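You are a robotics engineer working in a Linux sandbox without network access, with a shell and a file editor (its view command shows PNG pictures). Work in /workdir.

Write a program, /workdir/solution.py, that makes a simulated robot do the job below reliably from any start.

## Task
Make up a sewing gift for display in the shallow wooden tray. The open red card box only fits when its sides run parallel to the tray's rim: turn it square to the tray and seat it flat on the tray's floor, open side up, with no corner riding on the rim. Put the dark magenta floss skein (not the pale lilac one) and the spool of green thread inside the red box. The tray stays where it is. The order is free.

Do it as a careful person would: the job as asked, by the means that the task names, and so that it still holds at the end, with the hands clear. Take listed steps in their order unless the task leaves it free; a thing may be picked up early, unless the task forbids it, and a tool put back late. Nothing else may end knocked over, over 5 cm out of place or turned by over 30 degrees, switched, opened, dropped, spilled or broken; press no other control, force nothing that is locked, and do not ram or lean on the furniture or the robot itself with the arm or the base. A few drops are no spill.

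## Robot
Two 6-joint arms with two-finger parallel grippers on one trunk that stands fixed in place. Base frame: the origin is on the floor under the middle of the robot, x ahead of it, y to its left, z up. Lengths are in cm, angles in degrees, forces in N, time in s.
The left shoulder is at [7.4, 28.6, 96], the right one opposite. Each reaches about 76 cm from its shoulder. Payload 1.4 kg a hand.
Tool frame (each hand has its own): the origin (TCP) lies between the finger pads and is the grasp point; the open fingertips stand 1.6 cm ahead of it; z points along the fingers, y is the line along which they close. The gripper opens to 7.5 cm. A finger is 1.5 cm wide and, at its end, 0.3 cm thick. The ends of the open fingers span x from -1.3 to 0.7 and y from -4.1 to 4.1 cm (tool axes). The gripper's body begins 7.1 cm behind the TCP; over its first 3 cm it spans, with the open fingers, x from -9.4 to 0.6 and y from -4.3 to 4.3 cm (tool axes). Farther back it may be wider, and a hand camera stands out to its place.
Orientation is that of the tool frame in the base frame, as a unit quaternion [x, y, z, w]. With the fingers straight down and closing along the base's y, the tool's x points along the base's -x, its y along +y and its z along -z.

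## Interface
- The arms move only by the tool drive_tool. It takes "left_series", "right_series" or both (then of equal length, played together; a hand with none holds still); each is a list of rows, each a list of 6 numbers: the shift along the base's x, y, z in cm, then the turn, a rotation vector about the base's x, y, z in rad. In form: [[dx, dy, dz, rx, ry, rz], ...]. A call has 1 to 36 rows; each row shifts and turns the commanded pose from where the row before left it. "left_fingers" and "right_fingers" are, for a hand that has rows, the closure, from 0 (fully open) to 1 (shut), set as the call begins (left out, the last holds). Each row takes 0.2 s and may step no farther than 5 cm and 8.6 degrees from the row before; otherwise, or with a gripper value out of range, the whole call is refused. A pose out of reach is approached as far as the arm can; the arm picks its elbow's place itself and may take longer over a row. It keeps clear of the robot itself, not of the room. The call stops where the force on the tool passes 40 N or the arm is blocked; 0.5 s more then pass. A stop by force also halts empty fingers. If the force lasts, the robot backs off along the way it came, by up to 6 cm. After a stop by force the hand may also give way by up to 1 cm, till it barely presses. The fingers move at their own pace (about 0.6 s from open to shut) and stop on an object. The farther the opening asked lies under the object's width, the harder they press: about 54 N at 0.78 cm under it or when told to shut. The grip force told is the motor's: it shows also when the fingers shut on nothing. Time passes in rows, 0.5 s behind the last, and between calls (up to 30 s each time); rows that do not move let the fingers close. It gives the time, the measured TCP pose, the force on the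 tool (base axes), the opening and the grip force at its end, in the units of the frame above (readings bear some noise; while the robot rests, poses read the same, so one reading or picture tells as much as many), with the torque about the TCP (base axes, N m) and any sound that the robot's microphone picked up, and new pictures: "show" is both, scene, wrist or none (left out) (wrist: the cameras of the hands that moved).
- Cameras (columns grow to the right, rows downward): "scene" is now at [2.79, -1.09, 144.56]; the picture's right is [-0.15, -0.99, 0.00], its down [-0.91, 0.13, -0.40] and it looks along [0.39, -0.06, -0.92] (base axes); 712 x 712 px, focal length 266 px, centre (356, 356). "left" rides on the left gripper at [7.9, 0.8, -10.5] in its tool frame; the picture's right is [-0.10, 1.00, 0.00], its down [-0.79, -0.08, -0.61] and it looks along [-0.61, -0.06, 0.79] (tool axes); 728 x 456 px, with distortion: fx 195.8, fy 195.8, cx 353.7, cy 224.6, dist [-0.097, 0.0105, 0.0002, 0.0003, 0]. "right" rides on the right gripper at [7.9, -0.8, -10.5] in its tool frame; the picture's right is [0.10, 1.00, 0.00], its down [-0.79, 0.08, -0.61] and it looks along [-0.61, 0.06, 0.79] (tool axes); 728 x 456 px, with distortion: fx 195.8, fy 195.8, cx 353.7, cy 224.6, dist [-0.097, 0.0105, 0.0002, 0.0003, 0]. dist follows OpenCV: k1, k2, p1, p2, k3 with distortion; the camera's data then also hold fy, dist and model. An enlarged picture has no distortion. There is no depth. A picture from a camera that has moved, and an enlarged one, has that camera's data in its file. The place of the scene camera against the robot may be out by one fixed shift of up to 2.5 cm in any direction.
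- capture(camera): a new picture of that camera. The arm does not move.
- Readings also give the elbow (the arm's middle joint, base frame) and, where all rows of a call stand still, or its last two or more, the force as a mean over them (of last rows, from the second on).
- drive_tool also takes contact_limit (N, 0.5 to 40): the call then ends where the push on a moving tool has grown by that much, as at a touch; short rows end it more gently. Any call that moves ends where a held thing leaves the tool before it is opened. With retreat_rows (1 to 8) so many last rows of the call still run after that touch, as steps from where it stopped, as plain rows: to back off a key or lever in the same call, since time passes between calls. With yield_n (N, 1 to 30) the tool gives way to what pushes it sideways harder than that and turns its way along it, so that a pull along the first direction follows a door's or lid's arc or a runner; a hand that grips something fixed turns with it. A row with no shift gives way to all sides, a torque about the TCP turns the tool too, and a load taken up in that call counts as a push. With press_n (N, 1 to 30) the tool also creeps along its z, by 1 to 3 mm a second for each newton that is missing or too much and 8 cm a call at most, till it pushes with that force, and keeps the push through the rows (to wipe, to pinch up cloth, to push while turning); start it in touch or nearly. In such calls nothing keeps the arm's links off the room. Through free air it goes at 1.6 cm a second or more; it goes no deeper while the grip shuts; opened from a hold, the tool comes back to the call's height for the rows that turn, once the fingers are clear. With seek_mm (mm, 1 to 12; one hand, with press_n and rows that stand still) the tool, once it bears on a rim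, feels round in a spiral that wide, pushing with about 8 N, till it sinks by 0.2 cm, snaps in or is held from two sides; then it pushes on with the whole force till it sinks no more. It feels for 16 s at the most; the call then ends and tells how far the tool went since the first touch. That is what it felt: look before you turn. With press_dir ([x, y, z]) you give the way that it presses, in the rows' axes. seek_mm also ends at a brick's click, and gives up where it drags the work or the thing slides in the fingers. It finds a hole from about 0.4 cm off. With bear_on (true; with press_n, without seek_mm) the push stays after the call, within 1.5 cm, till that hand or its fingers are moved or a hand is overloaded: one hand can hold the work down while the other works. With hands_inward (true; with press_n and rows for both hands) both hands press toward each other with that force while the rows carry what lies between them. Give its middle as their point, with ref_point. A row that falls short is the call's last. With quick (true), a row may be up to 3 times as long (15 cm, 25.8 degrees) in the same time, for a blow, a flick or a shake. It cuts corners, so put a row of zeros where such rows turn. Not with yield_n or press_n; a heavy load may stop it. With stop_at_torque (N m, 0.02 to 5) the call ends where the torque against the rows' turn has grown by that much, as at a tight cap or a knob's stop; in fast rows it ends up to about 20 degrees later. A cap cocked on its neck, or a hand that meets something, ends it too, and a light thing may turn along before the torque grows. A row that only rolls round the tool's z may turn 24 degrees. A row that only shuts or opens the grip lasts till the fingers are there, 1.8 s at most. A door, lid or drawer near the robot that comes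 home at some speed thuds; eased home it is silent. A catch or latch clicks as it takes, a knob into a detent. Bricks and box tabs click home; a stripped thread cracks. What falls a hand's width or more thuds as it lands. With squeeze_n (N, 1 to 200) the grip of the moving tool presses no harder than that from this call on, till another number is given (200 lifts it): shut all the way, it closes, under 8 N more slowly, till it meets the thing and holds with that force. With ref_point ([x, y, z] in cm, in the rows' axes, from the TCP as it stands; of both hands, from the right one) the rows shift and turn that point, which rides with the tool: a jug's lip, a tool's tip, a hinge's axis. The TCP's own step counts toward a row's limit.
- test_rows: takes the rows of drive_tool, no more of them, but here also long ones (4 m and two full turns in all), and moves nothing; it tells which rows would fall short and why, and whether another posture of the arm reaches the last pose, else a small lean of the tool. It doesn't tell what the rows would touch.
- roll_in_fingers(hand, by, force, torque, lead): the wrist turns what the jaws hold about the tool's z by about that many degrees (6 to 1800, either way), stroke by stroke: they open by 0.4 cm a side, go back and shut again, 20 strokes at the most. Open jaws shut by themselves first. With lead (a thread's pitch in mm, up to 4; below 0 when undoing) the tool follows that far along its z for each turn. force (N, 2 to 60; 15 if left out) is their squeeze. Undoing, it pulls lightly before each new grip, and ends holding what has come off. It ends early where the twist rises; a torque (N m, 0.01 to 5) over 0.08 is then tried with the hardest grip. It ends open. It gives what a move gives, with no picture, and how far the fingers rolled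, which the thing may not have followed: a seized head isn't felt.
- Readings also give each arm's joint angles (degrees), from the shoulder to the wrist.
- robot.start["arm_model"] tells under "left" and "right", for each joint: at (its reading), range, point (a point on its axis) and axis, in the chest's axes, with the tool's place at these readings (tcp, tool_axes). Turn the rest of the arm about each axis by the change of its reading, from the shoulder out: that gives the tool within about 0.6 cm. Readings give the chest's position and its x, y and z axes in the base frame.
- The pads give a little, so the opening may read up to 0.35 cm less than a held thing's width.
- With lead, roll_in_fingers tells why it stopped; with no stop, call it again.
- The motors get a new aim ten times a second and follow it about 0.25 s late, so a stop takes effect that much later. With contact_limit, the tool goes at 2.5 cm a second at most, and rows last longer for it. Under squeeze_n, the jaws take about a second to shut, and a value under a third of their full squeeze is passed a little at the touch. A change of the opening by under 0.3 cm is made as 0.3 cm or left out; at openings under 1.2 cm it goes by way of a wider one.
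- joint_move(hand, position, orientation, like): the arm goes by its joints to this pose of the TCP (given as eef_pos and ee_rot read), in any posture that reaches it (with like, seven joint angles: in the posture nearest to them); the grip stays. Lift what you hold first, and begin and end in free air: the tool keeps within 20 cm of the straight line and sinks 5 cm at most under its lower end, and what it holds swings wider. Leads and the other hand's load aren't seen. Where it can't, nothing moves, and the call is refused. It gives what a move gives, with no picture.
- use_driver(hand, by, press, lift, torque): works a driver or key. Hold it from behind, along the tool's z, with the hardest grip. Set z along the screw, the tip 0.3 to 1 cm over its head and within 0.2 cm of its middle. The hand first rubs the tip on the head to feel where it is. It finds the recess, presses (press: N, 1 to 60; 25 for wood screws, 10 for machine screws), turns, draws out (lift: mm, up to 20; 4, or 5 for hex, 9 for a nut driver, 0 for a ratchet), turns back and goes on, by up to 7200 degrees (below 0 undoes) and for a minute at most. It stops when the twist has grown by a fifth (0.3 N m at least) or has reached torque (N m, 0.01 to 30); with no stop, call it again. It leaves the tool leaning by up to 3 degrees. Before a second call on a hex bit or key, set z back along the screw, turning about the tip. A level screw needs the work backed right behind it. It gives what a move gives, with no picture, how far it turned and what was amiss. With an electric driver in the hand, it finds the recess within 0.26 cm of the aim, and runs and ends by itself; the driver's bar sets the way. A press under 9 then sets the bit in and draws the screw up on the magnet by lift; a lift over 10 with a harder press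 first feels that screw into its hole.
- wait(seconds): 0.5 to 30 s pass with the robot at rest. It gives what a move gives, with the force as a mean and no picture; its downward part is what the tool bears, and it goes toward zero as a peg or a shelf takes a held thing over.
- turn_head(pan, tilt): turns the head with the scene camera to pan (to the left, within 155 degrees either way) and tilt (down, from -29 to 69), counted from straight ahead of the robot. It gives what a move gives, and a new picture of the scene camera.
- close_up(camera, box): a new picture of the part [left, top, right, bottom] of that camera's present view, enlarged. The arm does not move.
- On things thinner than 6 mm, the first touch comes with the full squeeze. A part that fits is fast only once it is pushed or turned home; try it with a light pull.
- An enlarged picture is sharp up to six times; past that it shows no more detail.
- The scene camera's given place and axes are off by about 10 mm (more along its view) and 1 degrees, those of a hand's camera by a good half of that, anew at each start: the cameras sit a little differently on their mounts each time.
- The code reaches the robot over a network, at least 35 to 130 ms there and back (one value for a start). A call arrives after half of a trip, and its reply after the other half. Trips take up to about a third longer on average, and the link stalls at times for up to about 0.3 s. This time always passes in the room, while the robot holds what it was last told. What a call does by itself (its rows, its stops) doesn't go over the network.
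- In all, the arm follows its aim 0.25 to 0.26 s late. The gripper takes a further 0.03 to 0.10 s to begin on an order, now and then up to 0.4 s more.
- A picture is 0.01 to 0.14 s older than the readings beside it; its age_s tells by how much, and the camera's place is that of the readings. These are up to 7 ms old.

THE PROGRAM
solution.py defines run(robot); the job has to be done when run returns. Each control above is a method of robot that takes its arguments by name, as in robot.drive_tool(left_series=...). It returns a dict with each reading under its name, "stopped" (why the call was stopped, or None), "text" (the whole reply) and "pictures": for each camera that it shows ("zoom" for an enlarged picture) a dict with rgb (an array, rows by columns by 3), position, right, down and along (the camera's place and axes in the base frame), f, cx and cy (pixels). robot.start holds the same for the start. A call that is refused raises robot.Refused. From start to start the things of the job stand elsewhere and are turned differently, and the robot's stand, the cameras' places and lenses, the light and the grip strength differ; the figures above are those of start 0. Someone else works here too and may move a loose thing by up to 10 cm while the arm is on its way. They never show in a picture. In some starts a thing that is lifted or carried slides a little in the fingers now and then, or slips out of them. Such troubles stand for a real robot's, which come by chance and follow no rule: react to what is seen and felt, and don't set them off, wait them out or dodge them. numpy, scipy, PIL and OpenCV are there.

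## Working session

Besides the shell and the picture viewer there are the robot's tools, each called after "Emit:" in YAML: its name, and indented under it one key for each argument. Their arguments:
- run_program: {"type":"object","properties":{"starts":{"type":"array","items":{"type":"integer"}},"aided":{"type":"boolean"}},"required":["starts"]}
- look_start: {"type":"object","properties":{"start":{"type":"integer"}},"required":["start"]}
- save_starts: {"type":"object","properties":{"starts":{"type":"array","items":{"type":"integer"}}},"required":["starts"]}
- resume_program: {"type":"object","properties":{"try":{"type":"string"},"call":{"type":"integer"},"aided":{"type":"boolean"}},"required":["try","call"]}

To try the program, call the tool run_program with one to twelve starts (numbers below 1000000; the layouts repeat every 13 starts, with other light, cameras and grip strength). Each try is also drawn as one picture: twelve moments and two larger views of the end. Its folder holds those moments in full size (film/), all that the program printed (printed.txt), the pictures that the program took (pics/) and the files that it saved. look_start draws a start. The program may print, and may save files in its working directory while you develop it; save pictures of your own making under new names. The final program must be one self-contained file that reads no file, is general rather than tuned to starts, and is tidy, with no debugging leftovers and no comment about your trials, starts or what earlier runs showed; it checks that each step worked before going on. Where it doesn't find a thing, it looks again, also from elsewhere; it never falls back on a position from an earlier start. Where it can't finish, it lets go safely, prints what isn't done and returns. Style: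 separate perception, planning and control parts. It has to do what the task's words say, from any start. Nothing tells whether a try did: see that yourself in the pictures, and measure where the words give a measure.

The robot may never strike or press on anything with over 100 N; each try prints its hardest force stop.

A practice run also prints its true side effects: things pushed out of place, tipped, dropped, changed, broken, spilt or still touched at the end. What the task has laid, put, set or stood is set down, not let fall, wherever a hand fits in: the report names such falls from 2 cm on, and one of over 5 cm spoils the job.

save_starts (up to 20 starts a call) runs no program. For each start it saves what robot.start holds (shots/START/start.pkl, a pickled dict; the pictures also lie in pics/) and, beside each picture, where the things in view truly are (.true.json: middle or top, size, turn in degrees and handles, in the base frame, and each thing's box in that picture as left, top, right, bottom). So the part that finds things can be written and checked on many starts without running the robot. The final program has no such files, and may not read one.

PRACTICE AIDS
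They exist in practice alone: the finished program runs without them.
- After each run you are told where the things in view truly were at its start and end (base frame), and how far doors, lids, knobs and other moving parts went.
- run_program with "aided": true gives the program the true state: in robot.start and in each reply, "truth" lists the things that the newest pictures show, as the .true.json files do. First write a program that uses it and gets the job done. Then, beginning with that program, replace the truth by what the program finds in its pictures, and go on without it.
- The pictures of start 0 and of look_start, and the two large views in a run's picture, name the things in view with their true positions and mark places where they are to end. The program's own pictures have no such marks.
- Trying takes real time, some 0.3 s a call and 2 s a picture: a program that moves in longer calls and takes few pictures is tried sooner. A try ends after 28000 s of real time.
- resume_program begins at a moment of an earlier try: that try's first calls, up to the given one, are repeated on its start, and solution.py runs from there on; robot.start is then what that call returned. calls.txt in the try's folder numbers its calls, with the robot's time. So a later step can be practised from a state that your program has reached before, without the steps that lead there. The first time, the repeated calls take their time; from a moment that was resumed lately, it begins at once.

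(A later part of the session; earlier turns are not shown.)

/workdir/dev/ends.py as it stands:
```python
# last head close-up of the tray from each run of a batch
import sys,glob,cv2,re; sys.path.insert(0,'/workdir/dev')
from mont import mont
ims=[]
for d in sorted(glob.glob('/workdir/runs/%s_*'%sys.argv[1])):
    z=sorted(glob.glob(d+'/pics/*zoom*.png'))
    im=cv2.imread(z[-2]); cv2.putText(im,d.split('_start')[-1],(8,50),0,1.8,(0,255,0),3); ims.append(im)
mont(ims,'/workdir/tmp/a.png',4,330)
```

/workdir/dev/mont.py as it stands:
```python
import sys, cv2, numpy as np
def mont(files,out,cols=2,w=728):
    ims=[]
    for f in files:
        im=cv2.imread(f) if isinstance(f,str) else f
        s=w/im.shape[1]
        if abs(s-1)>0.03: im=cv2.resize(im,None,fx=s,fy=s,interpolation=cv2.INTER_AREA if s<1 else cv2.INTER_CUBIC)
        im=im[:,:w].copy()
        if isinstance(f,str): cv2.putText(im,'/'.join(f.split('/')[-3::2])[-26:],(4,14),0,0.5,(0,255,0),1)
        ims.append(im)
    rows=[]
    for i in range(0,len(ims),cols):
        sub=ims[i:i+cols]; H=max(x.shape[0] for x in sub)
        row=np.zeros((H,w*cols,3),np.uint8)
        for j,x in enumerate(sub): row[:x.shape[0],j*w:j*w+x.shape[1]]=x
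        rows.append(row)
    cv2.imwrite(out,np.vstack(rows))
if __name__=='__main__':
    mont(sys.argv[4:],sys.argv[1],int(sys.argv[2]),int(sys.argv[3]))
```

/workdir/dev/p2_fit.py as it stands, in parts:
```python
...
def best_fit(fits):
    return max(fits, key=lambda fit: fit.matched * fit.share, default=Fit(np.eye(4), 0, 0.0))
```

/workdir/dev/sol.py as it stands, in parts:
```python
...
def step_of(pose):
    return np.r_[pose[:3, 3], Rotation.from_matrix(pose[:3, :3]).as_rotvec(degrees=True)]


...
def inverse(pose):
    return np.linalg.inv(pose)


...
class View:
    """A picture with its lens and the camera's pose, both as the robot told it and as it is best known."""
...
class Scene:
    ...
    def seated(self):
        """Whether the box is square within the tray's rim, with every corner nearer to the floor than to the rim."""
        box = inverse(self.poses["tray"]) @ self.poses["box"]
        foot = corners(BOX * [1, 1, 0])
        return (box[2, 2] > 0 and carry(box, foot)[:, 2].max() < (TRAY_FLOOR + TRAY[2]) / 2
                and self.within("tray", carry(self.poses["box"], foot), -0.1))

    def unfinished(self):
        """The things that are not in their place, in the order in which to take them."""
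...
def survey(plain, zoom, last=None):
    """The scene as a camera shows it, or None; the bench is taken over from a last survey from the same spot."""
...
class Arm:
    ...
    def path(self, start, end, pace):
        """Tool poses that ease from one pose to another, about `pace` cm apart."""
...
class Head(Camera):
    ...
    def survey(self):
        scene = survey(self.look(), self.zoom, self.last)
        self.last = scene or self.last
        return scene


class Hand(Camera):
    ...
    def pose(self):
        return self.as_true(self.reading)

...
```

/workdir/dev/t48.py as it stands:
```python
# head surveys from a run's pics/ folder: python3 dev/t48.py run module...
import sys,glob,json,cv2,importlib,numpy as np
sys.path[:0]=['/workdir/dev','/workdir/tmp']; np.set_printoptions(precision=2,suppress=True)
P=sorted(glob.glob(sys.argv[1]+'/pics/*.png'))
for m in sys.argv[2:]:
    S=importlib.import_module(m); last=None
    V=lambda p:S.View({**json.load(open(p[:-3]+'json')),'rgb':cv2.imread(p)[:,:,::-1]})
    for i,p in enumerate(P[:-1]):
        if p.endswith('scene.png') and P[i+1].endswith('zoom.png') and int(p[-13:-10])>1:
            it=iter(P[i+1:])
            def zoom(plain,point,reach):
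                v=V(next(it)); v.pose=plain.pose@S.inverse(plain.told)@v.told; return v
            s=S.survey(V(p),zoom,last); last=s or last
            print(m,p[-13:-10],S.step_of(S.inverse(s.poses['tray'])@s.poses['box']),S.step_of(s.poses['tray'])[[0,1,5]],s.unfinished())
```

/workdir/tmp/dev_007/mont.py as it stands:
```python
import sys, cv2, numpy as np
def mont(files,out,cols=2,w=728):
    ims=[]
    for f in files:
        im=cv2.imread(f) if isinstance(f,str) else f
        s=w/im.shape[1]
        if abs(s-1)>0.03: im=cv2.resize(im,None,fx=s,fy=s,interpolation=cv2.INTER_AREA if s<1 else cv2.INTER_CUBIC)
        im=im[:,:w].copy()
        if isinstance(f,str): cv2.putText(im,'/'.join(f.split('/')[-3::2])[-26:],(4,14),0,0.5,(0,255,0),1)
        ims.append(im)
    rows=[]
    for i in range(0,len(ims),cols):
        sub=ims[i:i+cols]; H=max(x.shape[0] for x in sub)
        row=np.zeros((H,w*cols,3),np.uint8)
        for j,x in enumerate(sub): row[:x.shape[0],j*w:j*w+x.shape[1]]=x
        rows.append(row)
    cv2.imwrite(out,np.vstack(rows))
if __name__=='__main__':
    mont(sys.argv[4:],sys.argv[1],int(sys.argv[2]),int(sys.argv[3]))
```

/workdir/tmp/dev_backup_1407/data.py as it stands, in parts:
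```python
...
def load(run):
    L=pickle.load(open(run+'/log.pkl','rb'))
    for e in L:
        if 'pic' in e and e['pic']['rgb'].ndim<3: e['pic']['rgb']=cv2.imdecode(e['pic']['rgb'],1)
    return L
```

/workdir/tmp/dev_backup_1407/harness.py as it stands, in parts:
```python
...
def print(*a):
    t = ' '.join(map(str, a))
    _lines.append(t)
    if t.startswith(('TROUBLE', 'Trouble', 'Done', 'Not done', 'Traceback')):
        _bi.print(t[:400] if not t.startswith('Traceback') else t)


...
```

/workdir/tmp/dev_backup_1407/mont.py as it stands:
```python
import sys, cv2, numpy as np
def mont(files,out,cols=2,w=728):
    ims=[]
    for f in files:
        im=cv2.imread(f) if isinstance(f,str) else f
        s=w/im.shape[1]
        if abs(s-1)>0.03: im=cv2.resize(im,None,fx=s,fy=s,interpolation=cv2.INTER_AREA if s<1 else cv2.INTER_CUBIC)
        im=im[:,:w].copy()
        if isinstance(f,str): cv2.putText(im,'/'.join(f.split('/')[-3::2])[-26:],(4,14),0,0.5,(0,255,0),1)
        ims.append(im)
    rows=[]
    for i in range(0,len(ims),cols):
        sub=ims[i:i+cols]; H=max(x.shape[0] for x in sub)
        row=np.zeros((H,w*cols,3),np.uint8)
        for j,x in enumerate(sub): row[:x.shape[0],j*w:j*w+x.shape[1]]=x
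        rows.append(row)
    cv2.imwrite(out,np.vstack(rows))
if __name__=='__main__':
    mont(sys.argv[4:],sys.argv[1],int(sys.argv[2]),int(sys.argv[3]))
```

Emit:
run_program:
  starts: [605395,620697,654264,888109,792463,253068,211427,737928,56245,100005,400006,900012]

```text
start 605395: the program ran to its end; ended at 247 s after 146 calls; force stops 0; side effects: none; picture: runs/030_start605395/film.png
truly, at the start (base frame, cm): red gift box middle [51.4, -33.3, 77.7], turned -82.0 degrees; floss tray top [53.5, 4.0, 76.3], turned -90.0 degrees; magenta floss skein middle [46.1, 27.9, 76.7], turned -173.0 degrees; red gift box top [51.4, -33.3, 76.1], turned -82.0 degrees; thread spool middle [41.5, 9.2, 78.1], turned -92.0 degrees; floss tray middle [53.5, 4.0, 77.1], turned -90.0 degrees; order card middle [39.5, -77.5, 76.0], turned -93.0 degrees; brown gift box lid middle [52.5, -78.0, 79.0], turned -90.0 degrees
truly, at the end (base frame, cm): red gift box middle [53.8, 4.2, 78.1], turned -90.0 degrees; floss tray top [53.5, 4.0, 76.3], turned -90.0 degrees; magenta floss skein middle [54.4, 4.2, 77.2], turned 175.0 degrees; red gift box top [53.8, 4.2, 76.5], turned -90.0 degrees; thread spool middle [49.3, 4.2, 78.7], turned -92.0 degrees; order card middle [39.5, -77.5, 76.0], turned -93.0 degrees
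truly, parts that move: seed bead organiser lid turns from 0 (shut) to 180 (open) degrees: 180 at the start, 180 to 180 on the way, 180 at the end; lint roller drum turns from 0 (shut) to 360 (open) degrees: -0 at the start, -0 to -0 on the way, -0 at the end; cut bead organiser lid turns from 0 (shut) to 180 (open) degrees: 180 at the start, 180 to 180 on the way, 180 at the end; spray bottle trigger turns from 0 (shut) to 20 (open) degrees: -0 at the start, -0 to -0 on the way, -0 at the end; light box power button slides from 0 (shut) to 2 (open) mm: -0 at the start, -0 to -0 on the way, -0 at the end; small hoop thumbscrew turns from 0 (shut) to 1440 (open) degrees: 0 at the start, 0 to 0 on the way, 0 at the end
Done: the box is seated in the tray, with the skein and the spool in it.

start 620697: the program ran to its end; ended at 258 s after 159 calls; force stops 0; side effects: none; picture: runs/030_start620697/film.png
truly, at the start (base frame, cm): red gift box middle [52.4, -26.6, 77.7], turned -106.0 degrees; floss tray top [53.1, -0.9, 76.3], turned 86.0 degrees; magenta floss skein middle [50.2, 28.3, 76.7], turned 130.0 degrees; red gift box top [52.4, -26.6, 76.1], turned -106.0 degrees; thread spool middle [40.5, -16.1, 78.1], turned 149.0 degrees; floss tray middle [53.1, -0.9, 77.1], turned 86.0 degrees
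truly, at the end (base frame, cm): red gift box middle [53.4, -0.8, 78.1], turned -94.0 degrees; floss tray top [53.1, -0.9, 76.3], turned 86.0 degrees; magenta floss skein middle [53.6, -0.6, 77.2], turned 171.0 degrees; red gift box top [53.4, -0.8, 76.5], turned -94.0 degrees; thread spool middle [48.9, -0.6, 78.7], turned 145.0 degrees; order card middle [39.5, -77.5, 76.0], turned -93.0 degrees
truly, parts that move: seed bead organiser lid turns from 0 (shut) to 180 (open) degrees: 180 at the start, 180 to 180 on the way, 180 at the end; lint roller drum turns from 0 (shut) to 360 (open) degrees: -0 at the start, -0 to -0 on the way, -0 at the end; cut bead organiser lid turns from 0 (shut) to 180 (open) degrees: 180 at the start, 180 to 180 on the way, 180 at the end; light box power button slides from 0 (shut) to 2 (open) mm: -0 at the start, -0 to -0 on the way, -0 at the end
Trouble with the box: the box does not show where it was. Looking again.
Done: the box is seated in the tray, with the skein and the spool in it.

start 654264: the program ran to its end; ended at 223 s after 138 calls; force stops 0; side effects: none; picture: runs/030_start654264/film.png
truly, at the start (base frame, cm): red gift box middle [45.9, -28.7, 77.7], turned -78.0 degrees; floss tray top [53.5, -1.0, 76.3], turned -90.0 degrees; magenta floss skein middle [48.7, 22.9, 76.7], turned 6.0 degrees; red gift box top [45.9, -28.7, 76.1], turned -78.0 degrees; thread spool middle [42.7, -16.0, 78.1], turned 58.0 degrees; floss tray middle [53.5, -1.0, 77.1], turned -90.0 degrees; order card middle [39.5, -82.5, 76.0], turned -93.0 degrees
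truly, at the end (base frame, cm): red gift box middle [53.5, -1.0, 78.1], turned -91.0 degrees; floss tray top [53.5, -1.0, 76.3], turned -90.0 degrees; magenta floss skein middle [54.2, -0.8, 77.2], turned -5.0 degrees; red gift box top [53.5, -1.0, 76.5], turned -91.0 degrees; thread spool middle [50.8, -4.5, 78.7], turned 58.0 degrees
truly, parts that move: seed bead organiser lid turns from 0 (shut) to 180 (open) degrees: 180 at the start, 180 to 180 on the way, 180 at the end; lint roller drum turns from 0 (shut) to 360 (open) degrees: -0 at the start, -0 to -0 on the way, -0 at the end; cut bead organiser lid turns from 0 (shut) to 180 (open) degrees: 180 at the start, 180 to 180 on the way, 180 at the end; spray bottle trigger turns from 0 (shut) to 20 (open) degrees: -0 at the start, -0 to -0 on the way, -0 at the end; light box power button slides from 0 (shut) to 2 (open) mm: -0 at the start, -0 to -0 on the way, -0 at the end; small hoop thumbscrew turns from 0 (shut) to 1440 (open) degrees: 0 at the start, 0 to 0 on the way, 0 at the end
Done: the box is seated in the tray, with the skein and the spool in it.

start 888109: the program ran to its end; ended at 237 s after 136 calls; force stops 0; side effects: none; picture: runs/030_start888109/film.png
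truly, at the start (base frame, cm): red gift box middle [44.7, -31.4, 77.7], turned 37.0 degrees; floss tray top [44.7, 11.1, 76.3], turned -110.0 degrees; magenta floss skein middle [45.4, 36.4, 76.7], turned 28.0 degrees; red gift box top [44.7, -31.4, 76.1], turned 37.0 degrees; thread spool middle [47.8, -17.9, 78.1], turned 27.0 degrees; floss tray middle [44.7, 11.1, 77.1], turned -110.0 degrees; order card middle [39.5, -77.5, 76.0], turned -93.0 degrees
truly, at the end (base frame, cm): red gift box middle [44.7, 11.2, 78.1], turned 70.0 degrees; floss tray top [44.7, 11.1, 76.3], turned -110.0 degrees; magenta floss skein middle [44.8, 11.3, 77.2], turned 77.0 degrees; red gift box top [44.7, 11.2, 76.5], turned 70.0 degrees; thread spool middle [45.2, 6.6, 78.7], turned 23.0 degrees; floss tray middle [44.7, 11.1, 77.1], turned -110.0 degrees; order card middle [39.5, -77.5, 76.0], turned -93.0 degrees
truly, parts that move: seed bead organiser lid turns from 0 (shut) to 180 (open) degrees: 180 at the start, 180 to 180 on the way, 180 at the end; lint roller drum turns from 0 (shut) to 360 (open) degrees: -0 at the start, -0 to -0 on the way, -0 at the end; cut bead organiser lid turns from 0 (shut) to 180 (open) degrees: 180 at the start, 180 to 180 on the way, 180 at the end; spray bottle trigger turns from 0 (shut) to 20 (open) degrees: -0 at the start, -0 to -0 on the way, -0 at the end; small hoop thumbscrew turns from 0 (shut) to 1440 (open) degrees: 0 at the start, 0 to 0 on the way, 0 at the end; light box power button slides from 0 (shut) to 2 (open) mm: -0 at the start, -0 to -0 on the way, -0 at the end
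Done: the box is seated in the tray, with the skein and the spool in it.

start 792463: the program ran to its end; ended at 241 s after 143 calls; force stops 0; side effects: none; picture: runs/030_start792463/film.png
truly, at the start (base frame, cm): red gift box middle [53.5, -33.2, 77.7], turned -159.0 degrees; floss tray top [51.5, 3.3, 76.3], turned -150.0 degrees; magenta floss skein middle [65.7, 29.7, 76.7], turned 69.0 degrees; red gift box top [53.5, -33.2, 76.1], turned -159.0 degrees; thread spool middle [54.7, -14.0, 78.1], turned 36.0 degrees; floss tray middle [51.5, 3.3, 77.1], turned -150.0 degrees
truly, at the end (base frame, cm): red gift box middle [52.2, 3.4, 78.1], turned -151.0 degrees; floss tray top [51.5, 3.3, 76.3], turned -150.0 degrees; magenta floss skein middle [52.7, 3.7, 77.2], turned 36.0 degrees; red gift box top [52.2, 3.4, 76.5], turned -151.0 degrees; thread spool middle [48.1, 1.1, 78.7], turned 36.0 degrees
truly, parts that move: cut bead organiser lid turns from 0 (shut) to 180 (open) degrees: 180 at the start, 180 to 180 on the way, 180 at the end; seed bead organiser lid turns from 0 (shut) to 180 (open) degrees: 180 at the start, 180 to 180 on the way, 180 at the end; light box power button slides from 0 (shut) to 2 (open) mm: -0 at the start, -0 to -0 on the way, -0 at the end; small hoop thumbscrew turns from 0 (shut) to 1440 (open) degrees: 0 at the start, 0 to 0 on the way, 0 at the end; lint roller drum turns from 0 (shut) to 360 (open) degrees: -0 at the start, -0 to -0 on the way, -0 at the end
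Done: the box is seated in the tray, with the skein and the spool in it.

start 253068: the program ran to its end; ended at 230 s after 145 calls; force stops 0; side effects: none; picture: runs/030_start253068/film.png
truly, at the start (base frame, cm): red gift box middle [49.3, -22.2, 77.7], turned -113.0 degrees; floss tray top [53.5, 4.0, 76.3], turned -90.0 degrees; magenta floss skein middle [46.3, 27.4, 76.7], turned -136.0 degrees; red gift box top [49.3, -22.2, 76.1], turned -113.0 degrees; thread spool middle [36.9, -17.5, 78.1], turned -124.0 degrees; floss tray middle [53.5, 4.0, 77.1], turned -90.0 degrees; order card middle [39.5, -77.5, 76.0], turned -93.0 degrees; brown gift box lid middle [52.5, -78.0, 79.0], turned -90.0 degrees
truly, at the end (base frame, cm): red gift box middle [53.5, 4.2, 78.1], turned -90.0 degrees; floss tray top [53.5, 4.0, 76.3], turned -90.0 degrees; magenta floss skein middle [53.7, 3.9, 77.2], turned 172.0 degrees; red gift box top [53.5, 4.2, 76.5], turned -90.0 degrees; thread spool middle [50.8, 0.9, 78.7], turned -140.0 degrees; order card middle [39.5, -77.5, 76.0], turned -93.0 degrees
truly, parts that move: seed bead organiser lid turns from 0 (shut) to 180 (open) degrees: 180 at the start, 180 to 180 on the way, 180 at the end; lint roller drum turns from 0 (shut) to 360 (open) degrees: -0 at the start, -0 to -0 on the way, -0 at the end; cut bead organiser lid turns from 0 (shut) to 180 (open) degrees: 180 at the start, 180 to 180 on the way, 180 at the end; spray bottle trigger turns from 0 (shut) to 20 (open) degrees: -0 at the start, -0 to -0 on the way, -0 at the end; light box power button slides from 0 (shut) to 2 (open) mm: -0 at the start, -0 to -0 on the way, -0 at the end
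Done: the box is seated in the tray, with the skein and the spool in it.

start 211427: the program ran to its end; ended at 261 s after 163 calls; force stops 0; side effects: none; picture: runs/030_start211427/film.png
truly, at the start (base frame, cm): red gift box middle [45.9, -26.8, 77.7], turned -34.0 degrees; floss tray top [53.5, -1.0, 76.3], turned -90.0 degrees; magenta floss skein middle [49.4, 31.6, 76.7], turned -32.0 degrees; red gift box top [45.9, -26.8, 76.1], turned -34.0 degrees; thread spool middle [42.0, 3.2, 78.1], turned -137.0 degrees; floss tray middle [53.5, -1.0, 77.1], turned -90.0 degrees
truly, at the end (base frame, cm): red gift box middle [53.5, -1.1, 78.1], turned -89.0 degrees; floss tray top [53.5, -1.0, 76.3], turned -90.0 degrees; magenta floss skein middle [54.1, -0.9, 77.2], turned -4.0 degrees; red gift box top [53.5, -1.1, 76.5], turned -89.0 degrees; thread spool middle [50.6, -4.5, 78.7], turned -136.0 degrees
truly, parts that move: seed bead organiser lid turns from 0 (shut) to 180 (open) degrees: 180 at the start, 180 to 180 on the way, 180 at the end; lint roller drum turns from 0 (shut) to 360 (open) degrees: -0 at the start, -0 to -0 on the way, -0 at the end; cut bead organiser lid turns from 0 (shut) to 180 (open) degrees: 180 at the start, 180 to 180 on the way, 180 at the end; small hoop thumbscrew turns from 0 (shut) to 1440 (open) degrees: 0 at the start, 0 to 0 on the way, 0 at the end; light box power button slides from 0 (shut) to 2 (open) mm: -0 at the start, -0 to -0 on the way, -0 at the end
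Trouble with the box: the box does not show where it was. Looking again.
Done: the box is seated in the tray, with the skein and the spool in it.

start 737928: the program ran to its end; ended at 243 s after 141 calls; force stops 0; side effects: none; picture: runs/030_start737928/film.png
truly, at the start (base frame, cm): red gift box middle [53.5, -33.2, 77.7], turned -159.0 degrees; floss tray top [51.5, 3.3, 76.3], turned -150.0 degrees; magenta floss skein middle [65.7, 29.7, 76.7], turned 69.0 degrees; red gift box top [53.5, -33.2, 76.1], turned -159.0 degrees; thread spool middle [54.7, -14.0, 78.1], turned 36.0 degrees; floss tray middle [51.5, 3.3, 77.1], turned -150.0 degrees
truly, at the end (base frame, cm): red gift box middle [52.0, 3.2, 78.1], turned -150.0 degrees; floss tray top [51.6, 3.1, 76.3], turned -150.0 degrees; magenta floss skein middle [52.6, 3.5, 77.2], turned 37.0 degrees; red gift box top [52.0, 3.2, 76.5], turned -150.0 degrees; thread spool middle [50.2, -0.9, 78.7], turned 37.0 degrees
truly, parts that move: cut bead organiser lid turns from 0 (shut) to 180 (open) degrees: 180 at the start, 180 to 180 on the way, 180 at the end; seed bead organiser lid turns from 0 (shut) to 180 (open) degrees: 180 at the start, 180 to 180 on the way, 180 at the end; light box power button slides from 0 (shut) to 2 (open) mm: -0 at the start, -0 to -0 on the way, -0 at the end; small hoop thumbscrew turns from 0 (shut) to 1440 (open) degrees: 0 at the start, 0 to 0 on the way, 0 at the end; lint roller drum turns from 0 (shut) to 360 (open) degrees: -0 at the start, -0 to -0 on the way, -0 at the end
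Done: the box is seated in the tray, with the skein and the spool in it.

start 56245: the program ran to its end; ended at 231 s after 138 calls; force stops 0; side effects: none; picture: runs/030_start56245/film.png
truly, at the start (base frame, cm): red gift box middle [44.9, -33.3, 77.7], turned -31.0 degrees; floss tray top [53.5, -1.0, 76.3], turned -90.0 degrees; magenta floss skein middle [49.7, 28.7, 76.7], turned 170.0 degrees; red gift box top [44.9, -33.3, 76.1], turned -31.0 degrees; thread spool middle [37.4, -7.2, 78.1], turned -128.0 degrees; floss tray middle [53.5, -1.0, 77.1], turned -90.0 degrees
truly, at the end (base frame, cm): red gift box middle [53.8, -0.9, 78.1], turned -90.0 degrees; floss tray top [53.5, -1.0, 76.3], turned -90.0 degrees; magenta floss skein middle [53.9, -0.7, 77.2], turned 176.0 degrees; red gift box top [53.8, -0.9, 76.5], turned -90.0 degrees; thread spool middle [51.1, -4.9, 78.7], turned -127.0 degrees
truly, parts that move: seed bead organiser lid turns from 0 (shut) to 180 (open) degrees: 180 at the start, 180 to 180 on the way, 180 at the end; lint roller drum turns from 0 (shut) to 360 (open) degrees: -0 at the start, -0 to -0 on the way, -0 at the end; cut bead organiser lid turns from 0 (shut) to 180 (open) degrees: 180 at the start, 180 to 180 on the way, 180 at the end; light box power button slides from 0 (shut) to 2 (open) mm: -0 at the start, -0 to -0 on the way, -0 at the end
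Done: the box is seated in the tray, with the skein and the spool in it.

start 100005: the program ran to its end; ended at 248 s after 142 calls; force stops 0; side effects: none; picture: runs/030_start100005/film.png
truly, at the start (base frame, cm): red gift box middle [53.5, -33.2, 77.7], turned -159.0 degrees; floss tray top [51.5, 3.3, 76.3], turned -150.0 degrees; magenta floss skein middle [65.7, 29.7, 76.7], turned 69.0 degrees; red gift box top [53.5, -33.2, 76.1], turned -159.0 degrees; thread spool middle [54.7, -14.0, 78.1], turned 36.0 degrees; floss tray middle [51.5, 3.3, 77.1], turned -150.0 degrees
truly, at the end (base frame, cm): red gift box middle [52.2, 3.4, 78.1], turned -150.0 degrees; floss tray top [51.5, 3.3, 76.3], turned -150.0 degrees; magenta floss skein middle [53.0, 3.6, 77.2], turned 37.0 degrees; red gift box top [52.2, 3.4, 76.5], turned -150.0 degrees; thread spool middle [50.2, -0.8, 78.7], turned 36.0 degrees
truly, parts that move: cut bead organiser lid turns from 0 (shut) to 180 (open) degrees: 180 at the start, 180 to 180 on the way, 180 at the end; seed bead organiser lid turns from 0 (shut) to 180 (open) degrees: 180 at the start, 180 to 180 on the way, 180 at the end; light box power button slides from 0 (shut) to 2 (open) mm: -0 at the start, -0 to -0 on the way, -0 at the end; small hoop thumbscrew turns from 0 (shut) to 1440 (open) degrees: 0 at the start, 0 to 0 on the way, 0 at the end; lint roller drum turns from 0 (shut) to 360 (open) degrees: -0 at the start, -0 to -0 on the way, -0 at the end
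Done: the box is seated in the tray, with the skein and the spool in it.

start 400006: the program ran to its end; ended at 376 s after 200 calls; force stops 0; side effects: none; picture: runs/030_start400006/film.png
truly, at the start (base frame, cm): red gift box middle [53.5, -33.2, 77.7], turned -159.0 degrees; floss tray top [51.5, 3.3, 76.3], turned -150.0 degrees; magenta floss skein middle [65.7, 29.7, 76.7], turned 69.0 degrees; red gift box top [53.5, -33.2, 76.1], turned -159.0 degrees; thread spool middle [54.7, -14.0, 78.1], turned 36.0 degrees; floss tray middle [51.5, 3.3, 77.1], turned -150.0 degrees
truly, at the end (base frame, cm): red gift box middle [52.6, 4.0, 78.1], turned -150.0 degrees; floss tray top [51.5, 3.2, 76.3], turned -150.0 degrees; magenta floss skein middle [53.0, 4.1, 77.2], turned 38.0 degrees; red gift box top [52.6, 4.0, 76.5], turned -150.0 degrees; thread spool middle [48.3, 1.6, 78.7], turned 36.0 degrees
truly, parts that move: cut bead organiser lid turns from 0 (shut) to 180 (open) degrees: 180 at the start, 180 to 180 on the way, 180 at the end; seed bead organiser lid turns from 0 (shut) to 180 (open) degrees: 180 at the start, 180 to 180 on the way, 180 at the end; light box power button slides from 0 (shut) to 2 (open) mm: -0 at the start, -0 to -0 on the way, -0 at the end; small hoop thumbscrew turns from 0 (shut) to 1440 (open) degrees: 0 at the start, 0 to 0 on the way, 0 at the end; lint roller drum turns from 0 (shut) to 360 (open) degrees: -0 at the start, -0 to -0 on the way, -0 at the end
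Trouble with the box: the box does not show where it was. Looking again.
Done: the box is seated in the tray, with the skein and the spool in it.

start 900012: the program ran to its end; ended at 305 s after 176 calls; force stops 0; side effects: none; picture: runs/030_start900012/film.png
truly, at the start (base frame, cm): red gift box middle [53.5, -33.2, 77.7], turned -159.0 degrees; floss tray top [51.5, 3.3, 76.3], turned -150.0 degrees; magenta floss skein middle [65.7, 29.7, 76.7], turned 69.0 degrees; red gift box top [53.5, -33.2, 76.1], turned -159.0 degrees; thread spool middle [54.7, -14.0, 78.1], turned 36.0 degrees; floss tray middle [51.5, 3.3, 77.1], turned -150.0 degrees
truly, at the end (base frame, cm): red gift box middle [51.9, 3.2, 78.1], turned -150.0 degrees; floss tray top [51.5, 3.3, 76.3], turned -150.0 degrees; magenta floss skein middle [52.3, 3.2, 77.2], turned 35.0 degrees; red gift box top [51.9, 3.2, 76.5], turned -150.0 degrees; thread spool middle [49.6, -1.4, 78.7], turned 36.0 degrees
truly, parts that move: cut bead organiser lid turns from 0 (shut) to 180 (open) degrees: 180 at the start, 180 to 180 on the way, 180 at the end; seed bead organiser lid turns from 0 (shut) to 180 (open) degrees: 180 at the start, 180 to 180 on the way, 180 at the end; light box power button slides from 0 (shut) to 2 (open) mm: -0 at the start, -0 to -0 on the way, -0 at the end; small hoop thumbscrew turns from 0 (shut) to 1440 (open) degrees: 0 at the start, 0 to 0 on the way, 0 at the end; lint roller drum turns from 0 (shut) to 360 (open) degrees: -0 at the start, -0 to -0 on the way, -0 at the end
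Trouble with the box: the right hand was stopped: stopped in row 5 (right hand): the held thing left the tool; the commanded pose is now the measured one. Looking again.
Done: the box is seated in the tray, with the skein and the spool in it.
```

```bash
cd /workdir && python3 dev/ends.py 030; python3 dev/moves.py 030; python3 dev/t48.py runs/030_start900012 sol;  python3 dev/t48.py runs/030_start400006 sol; sed -n '22,66p' runs/030_start900012/calls.txt | cut -c1-200 | tr '\n' ';'; ls runs/030_start900012/pics/*.png | xargs -n1 basename | sed -n '14,45p' | tr '\n' ' '
```

```text
100005 tray 0.0 cm 0.1 deg | trouble [] | []
211427 tray 0.0 cm -180.0 deg | trouble ['box'] | ['049 box moved 9.8']
253068 tray 0.1 cm -0.1 deg | trouble [] | []
400006 tray 0.1 cm -0.1 deg | trouble ['box'] | ['050 box moved 8.2', '116 none', '166 none', '169 none', '222 none', '225 none']
56245 tray 0.0 cm 0.0 deg | trouble [] | []
605395 tray 0.1 cm -180.0 deg | trouble [] | ['167 no spool']
620697 tray 0.1 cm 0.0 deg | trouble ['box'] | ['046 box moved 7.8']
654264 tray 0.0 cm 0.0 deg | trouble [] | []
737928 tray 0.2 cm 0.1 deg | trouble [] | []
792463 tray 0.1 cm 0.0 deg | trouble [] | []
888109 tray 0.0 cm -0.1 deg | trouble [] | []
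900012 tray 0.1 cm -0.2 deg | trouble ['box'] | []
sol 020 [-16.55 -32.65  -0.    -0.    -0.    -8.58] [51.92  1.39 29.94] ['box', 'skein', 'spool']
sol 062 [-16.35 -32.85  -0.    -0.01  -0.    -8.92] [51.93  1.39 29.94] ['box', 'skein', 'spool']
sol 122 [ 0.01  0.04  0.63  0.27 -0.12  0.44] [51.9   1.33 29.77] ['skein', 'spool']
sol 169 [ 0.13 -0.16  0.56  0.05  0.04  0.38] [51.91  1.33 29.76] ['spool']
sol 206 [ 0.13 -0.16  0.56  0.05  0.06  0.37] [51.92  1.33 29.77] []
sol 020 [-16.5  -32.68  -0.     0.01   0.    -8.52] [53.12  4.52 29.96] ['box', 'skein', 'spool']
sol 050 [-23.19 -37.43   0.07   0.03   0.02  -6.06] [53.12  4.52 29.96] ['box', 'skein', 'spool']
22 30.8 s close_up;23 35.7 s drive_tool;24 35.8 s capture;25 36.2 s close_up;26 40.2 s drive_tool;27 40.3 s capture;28 45.9 s drive_tool;29 46.0 s capture;30 47.6 s drive_tool;31 47.8 s capture;32 49.3 s drive_tool;33 52.8 s drive_tool;34 52.9 s capture;35 56.4 s drive_tool;36 58.0 s drive_tool;37 59.6 s drive_tool;38 59.8 s capture;39 63.0 s drive_tool;40 63.2 s capture;41 65.4 s drive_tool;42 70.1 s drive_tool;43 70.2 s capture;44 72.4 s drive_tool;45 72.6 s capture;46 75.0 s drive_tool;47 76.6 s drive_tool;48 82.9 s drive_tool;49 83.0 s capture;50 83.2 s close_up;51 83.6 s close_up;52 83.9 s close_up;53 88.5 s drive_tool;54 88.8 s capture;55 89.1 s close_up;56 92.9 s drive_tool;57 93.1 s capture;58 98.7 s drive_tool;59 98.8 s capture;60 100.5 s drive_tool;61 100.6 s capture;62 102.3 s drive_tool;63 105.7 s drive_tool;64 105.9 s capture;65 109.4 s drive_tool;66 109.5 s capture;023_zoom.png 024_zoom.png 026_zoom.png 027_zoom.png 030_right.png 031_zoom.png 033_right.png 036_right.png 038_right.png 042_right.png 047_right.png 050_right.png 054_right.png 056_right.png 062_scene.png 063_zoom.png 064_zoom.png 065_zoom.png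 068_right.png 069_zoom.png 071_right.png 074_right.png 076_right.png 080_right.png 082_right.png 085_right.png 089_right.png 092_right.png 096_right.png 101_right.png 106_right.png 109_right.png Traceback (most recent call last):
  File "/workdir/dev/t48.py", line 14, in <module>
    print(m,p[-13:-10],S.step_of(S.inverse(s.poses['tray'])@s.poses['box']),S.step_of(s.poses['tray'])[[0,1,5]],s.unfinished())
                                           ^^^^^^^
AttributeError: 'NoneType' object has no attribute 'poses'
```

View /workdir/tmp/a.png

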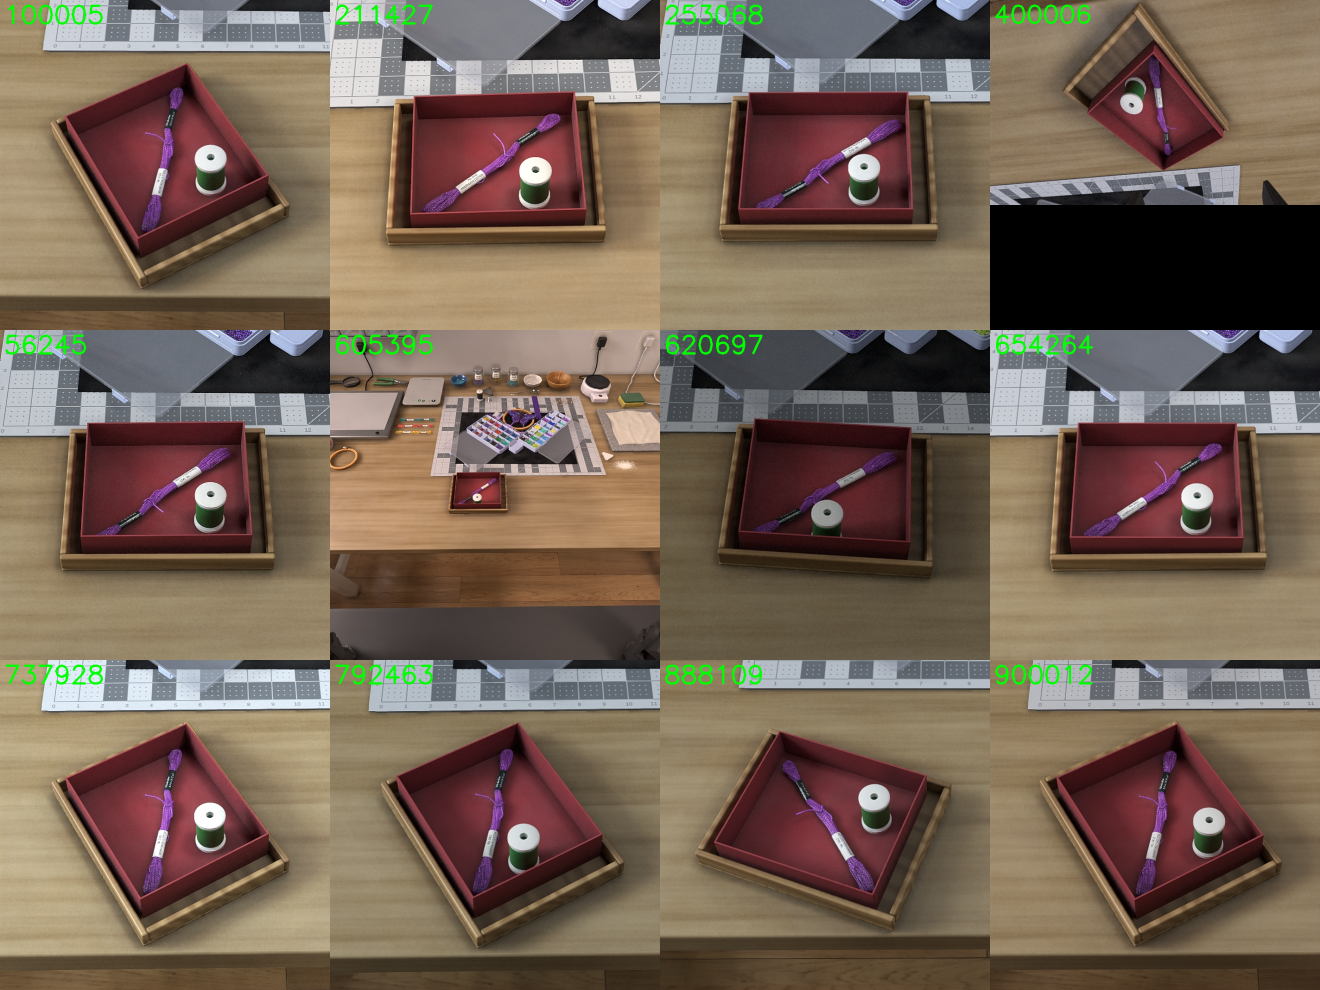

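```bash
cd /workdir && d=runs/030_start900012/pics; e=runs/030_start400006/pics; ls $e/*.png | xargs -n1 basename | sed -n '38,52p' | tr '\n' ' '; python3 dev/mont.py tmp/a.png 3 430 $d/050_right.png $d/054_right.png $d/056_right.png $d/024_zoom.png $d/063_zoom.png $e/117_zoom.png; cat > dev/t50.py <<'E'
import sys,glob,json,cv2,numpy as np
sys.path[:0]=['/workdir/dev']; import sol as S; np.set_printoptions(precision=2,suppress=True)
d=sys.argv[1]
P=sorted(glob.glob(d+'/pics/*.png')); last=None
V=lambda p:S.View({**json.load(open(p[:-3]+'json')),'rgb':cv2.imread(p)[:,:,::-1]})
def wrapf(name):
    f=getattr(S,name)
    def g(*a,**k):
        r=f(*a,**k)
        if V.on: print('   ',name,'matched %.1f share %.2f'%(r.matched,r.share),S.step_of(r.pose))
        return r
    setattr(S,name,g)
V.on=False
wrapf('fit_tray'); wrapf('settle_box')
for i,p in enumerate(P[:-1]):
    if p.endswith('scene.png') and P[i+1].endswith('zoom.png') and int(p[-13:-10])>1:
        it=iter(P[i+1:]); V.on=p[-13:-10] in sys.argv[2:]
        def zoom(plain,point,reach):
            v=V(next(it)); v.pose=plain.pose@S.inverse(plain.told)@v.told; return v
        s=S.survey(V(p),zoom,last); last=s or last
        print(p[-13:-10],s and s.unfinished())
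E
python3 dev/t50.py runs/030_start400006 116 119
```

```text
081_right.png 086_right.png 090_right.png 095_right.png 100_right.png 105_right.png 111_right.png 116_scene.png 117_zoom.png 118_zoom.png 119_scene.png 120_zoom.png 121_zoom.png 124_left.png 125_zoom.png 020 ['box', 'skein', 'spool']
050 ['box', 'skein', 'spool']
    fit_tray matched 29.0 share 0.88 [53.09  4.46 75.31  0.   -0.   29.87]
    fit_tray matched 29.0 share 0.88 [53.09  4.46 75.31  0.    0.   29.87]
    fit_tray matched 28.0 share 0.85 [53.09  4.46 75.31 -0.   -0.   29.86]
    fit_tray matched 14.0 share 0.41 [ 30.51 -52.49  75.31   0.     0.   178.68]
    fit_tray matched 11.0 share 0.39 [32.36 50.84 75.31 -0.   -0.   97.49]
    fit_tray matched 15.0 share 0.22 [55.95 -1.14 75.32 -0.    0.   33.66]
    fit_tray matched 29.0 share 0.88 [53.08  4.46 75.32  0.    0.   29.83]
    fit_tray matched 24.0 share 0.56 [52.62  4.2  75.32 -0.    0.   29.78]
    fit_tray matched 16.0 share 0.26 [56.49 -1.44 75.32 -0.    0.   30.17]
    fit_tray matched 23.0 share 0.53 [52.63  4.2  75.31 -0.   -0.   29.79]
    fit_tray matched 24.0 share 0.56 [52.63  4.2  75.31  0.   -0.   29.78]
    fit_tray matched 8.0 share 0.10 [59.08  2.82 75.31 -0.    0.   32.03]
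    fit_tray matched 24.0 share 0.39 [55.45  5.82 75.31 -0.   -0.   29.86]
    fit_tray matched 24.0 share 0.47 [54.01  5.   75.31 -0.   -0.   29.98]
116 None
    fit_tray matched 30.0 share 0.75 [53.09  4.46 75.31 -0.   -0.   29.89]
    fit_tray matched 31.0 share 0.78 [53.09  4.46 75.31 -0.01 -0.   29.91]
    fit_tray matched 31.0 share 0.78 [53.09  4.46 75.31 -0.01 -0.   29.92]
    fit_tray matched 8.0 share 0.24 [ 30.73 -52.62  75.31  -0.     0.   176.86]
    fit_tray matched 22.0 share 0.24 [ 75.65  53.18  75.31   0.01   0.01 172.89]
    fit_tray matched 33.0 share 0.45 [47.03 -1.8  75.3  -0.    0.01  0.25]
    fit_tray matched 31.0 share 0.78 [53.08  4.45 75.32 -0.01  0.   29.91]
    fit_tray matched 28.0 share 0.68 [52.62  4.2  75.32 -0.    0.   29.83]
    fit_tray matched 17.0 share 0.28 [56.43 -1.31 75.32 -0.    0.   30.39]
    fit_tray matched 31.0 share 0.78 [53.09  4.46 75.31 -0.01  0.   29.91]
    fit_tray matched 28.0 share 0.68 [52.63  4.2  75.31 -0.   -0.   29.83]
    fit_tray matched 6.0 share 0.08 [58.44  3.28 75.31  0.    0.   30.32]
    fit_tray matched 22.0 share 0.36 [55.47  5.83 75.31 -0.01 -0.   29.97]
    fit_tray matched 21.0 share 0.35 [54.05  5.27 75.31  0.   -0.   32.09]
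    fit_tray matched 30.0 share 0.88 [53.11  4.42 75.3   0.05  0.03 29.88]
    settle_box matched 119.0 share 0.99 [53.39  4.54 75.82 -0.34  0.67 30.3 ]
119 ['skein', 'spool']
166 None
169 None
222 None
225 None
```

View /workdir/tmp/a.png

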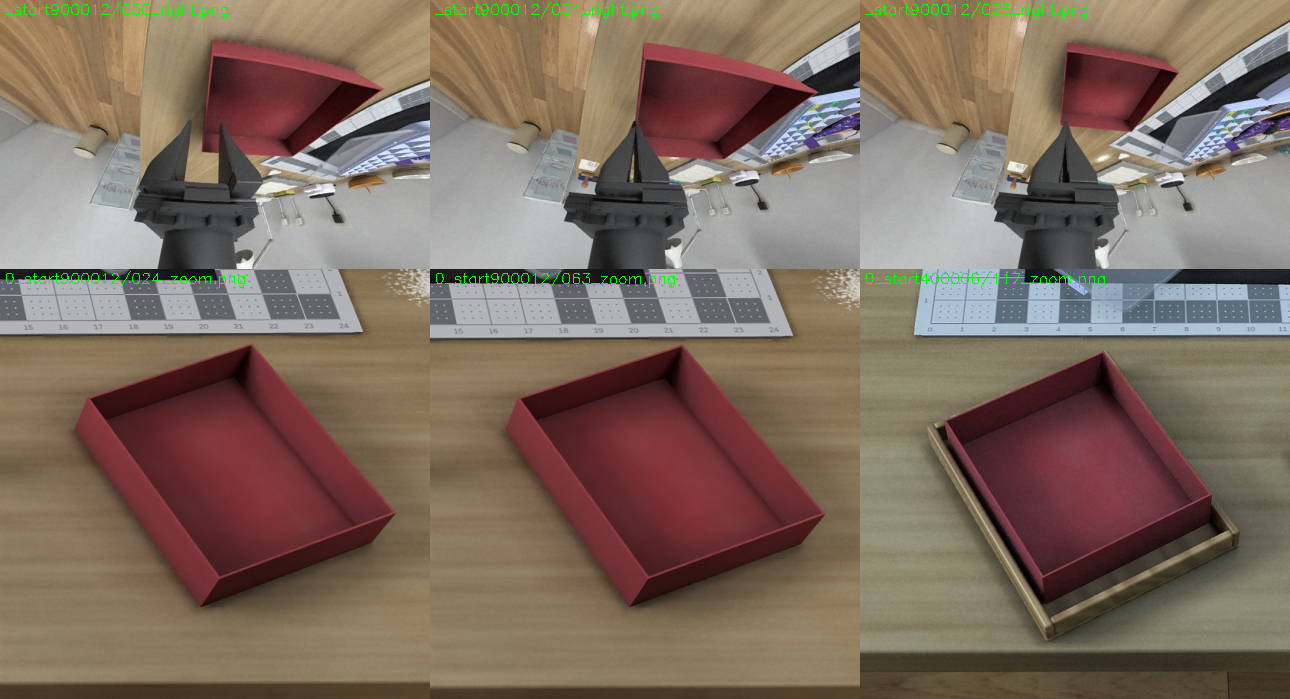

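```bash
cd /workdir && grep -n -A22 "^class Fit" dev/p2_fit.py; grep -n -A4 "^def best_fit" dev/p2_fit.py; python3 - <<'E'
import json
for n in ('050','054','056'):
    print(n,json.load(open('/workdir/runs/030_start900012/pics/%s_right.json'%n))['position'])
E
cat > dev/t51.py <<'E'
# margins of the head's tray and box fits over final-build runs
import sys,glob,json,cv2,numpy as np,importlib
from multiprocessing import Pool
sys.path[:0]=['/workdir/dev']; import sol as S
rec=[]
ft,sb=S.fit_tray,S.settle_box
def fit_tray(view,guess,doubt,search,box):
    r=ft(view,guess,doubt,search,box); rec.append(('near' if doubt[0]==0.5 else 'wide',r)); return r
def settle_box(*a):
    r=sb(*a); rec.append(('box',r)); return r
S.fit_tray,S.settle_box=fit_tray,settle_box
def one(d):
    P=sorted(glob.glob(d+'/pics/*.png')); last=None; out=[]; first=None
    V=lambda p:S.View({**json.load(open(p[:-3]+'json')),'rgb':cv2.imread(p)[:,:,::-1]})
    for i,p in enumerate(P[:-1]):
        if p.endswith('scene.png') and P[i+1].endswith('zoom.png') and int(p[-13:-10])>1:
            it=iter(P[i+1:]); rec.clear()
            def zoom(plain,point,reach):
                v=V(next(it)); v.pose=plain.pose@S.inverse(plain.told)@v.told; return v
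            s=S.survey(V(p),zoom,last)
            if last:
                row=[d.split('_start')[-1]+':'+p[-13:-10],s is not None,s and s.seated(),s and float(np.linalg.norm((s.poses['tray']-first.poses['tray'])[:2,3]))]
                for k in ('wide','near','box'):
                    f=[r for kk,r in rec if kk==k]; f=S.best_fit(f) if f else None
                    row+=[f.matched if f else np.nan,f.share if f else np.nan]
                out.append(row)
            last=s or last; first=first or s
    return out
D=sorted(sum((glob.glob('/workdir/runs/%s_*'%b) for b in sys.argv[1:]),[]))
with Pool(4) as pool: R=sum(pool.map(one,D),[])
print(len(R),'surveys; none:',[r[0] for r in R if not r[1]],'max tray change %.2f'%max(r[3] for r in R if r[1]))
for j,k in enumerate(('wide n','wide share','near n','near share','box n','box share')):
    print(k,[(r[0],round(float(r[4+j]),2)) for r in sorted((r for r in R if r[4+j]==r[4+j]),key=lambda r:r[4+j])[:7]])
E
time python3 dev/t51.py 023 027 028 029 030
```

```text
210:class Fit:
211-    """A pose, how many pieces of outline the picture bears out, and their share of those in sight."""
212-    pose: np.ndarray
213-    matched: int
214-    share: float
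215-
216-    def good(self, matched, share=0.6):
217-        return self.matched >= matched and self.share >= share
218-
219-
220-def lay_out(view, outline, pose):
221-    """The pieces that fall into the picture, with their pixels and outward normals there."""
222-    points = carry(pose, outline.points)
223-    pixels = view.project(points)
224-    spans = view.project(carry(pose, outline.points + outline.spans)) - pixels
225-    normals = unit(spans[:, ::-1] * [1, -1])
226-    outward = view.project(carry(pose, outline.points + 0.05 * outline.outward)) - pixels
227-    normals *= np.where(np.sum(normals * outward, 1) < 0, -1, 1)[:, None]
228-    keep = view.shows(pixels, 4) & (points[:, 2] > 1)
229-    return outline[keep], pixels[keep], spans[keep], normals[keep]
230-
231-
232-def edge_strengths(view, outline, pixels, spans, normals, offsets):
337:def best_fit(fits):
338-    return max(fits, key=lambda fit: fit.matched * fit.share, default=Fit(np.eye(4), 0, 0.0))
339-
340-
050 [42.5, -28.06, 87.47]
054 [42.5, -28.19, 94.41]
056 [42.65, -26.15, 94.34]
204 surveys; none: ['400006:116', '400006:166', '400006:169', '400006:222', '400006:225'] max tray change 0.37
wide n [('400006:166', 25.0), ('400006:222', 25.0), ('400006:169', 26.0), ('400006:225', 27.0), ('400006:116', 29.0), ('400006:119', 31.0), ('849468:104', 32.0)]
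wide share [('400006:166', 0.62), ('400006:222', 0.69), ('400006:169', 0.7), ('100005:135', 0.71), ('308:085', 0.72), ('737928:089', 0.72), ('548438:114', 0.73)]
near n [('400006:119', 30.0), ('849468:143', 36.0), ('849468:088', 37.0), ('849468:104', 38.0), ('849468:180', 38.0), ('557376:115', 43.0), ('100005:087', 45.0)]
near share [('310:133', 0.71), ('205:161', 0.71), ('210:085', 0.71), ('309:130', 0.71), ('764605:108', 0.71), ('206:147', 0.72), ('206:180', 0.73)]
box n [('306:129', 84.0), ('210:162', 86.0), ('306:163', 86.0), ('620697:186', 86.0), ('620697:156', 89.0), ('210:125', 90.0), ('620697:115', 92.0)]
box share [('779185:138', 0.8), ('187880:093', 0.86), ('187880:146', 0.87), ('689841:135', 0.87), ('187880:177', 0.88), ('303:163', 0.89), ('204:164', 0.89)]
real	8m33.988s
user	15m58.943s
sys	0m26.648s
```

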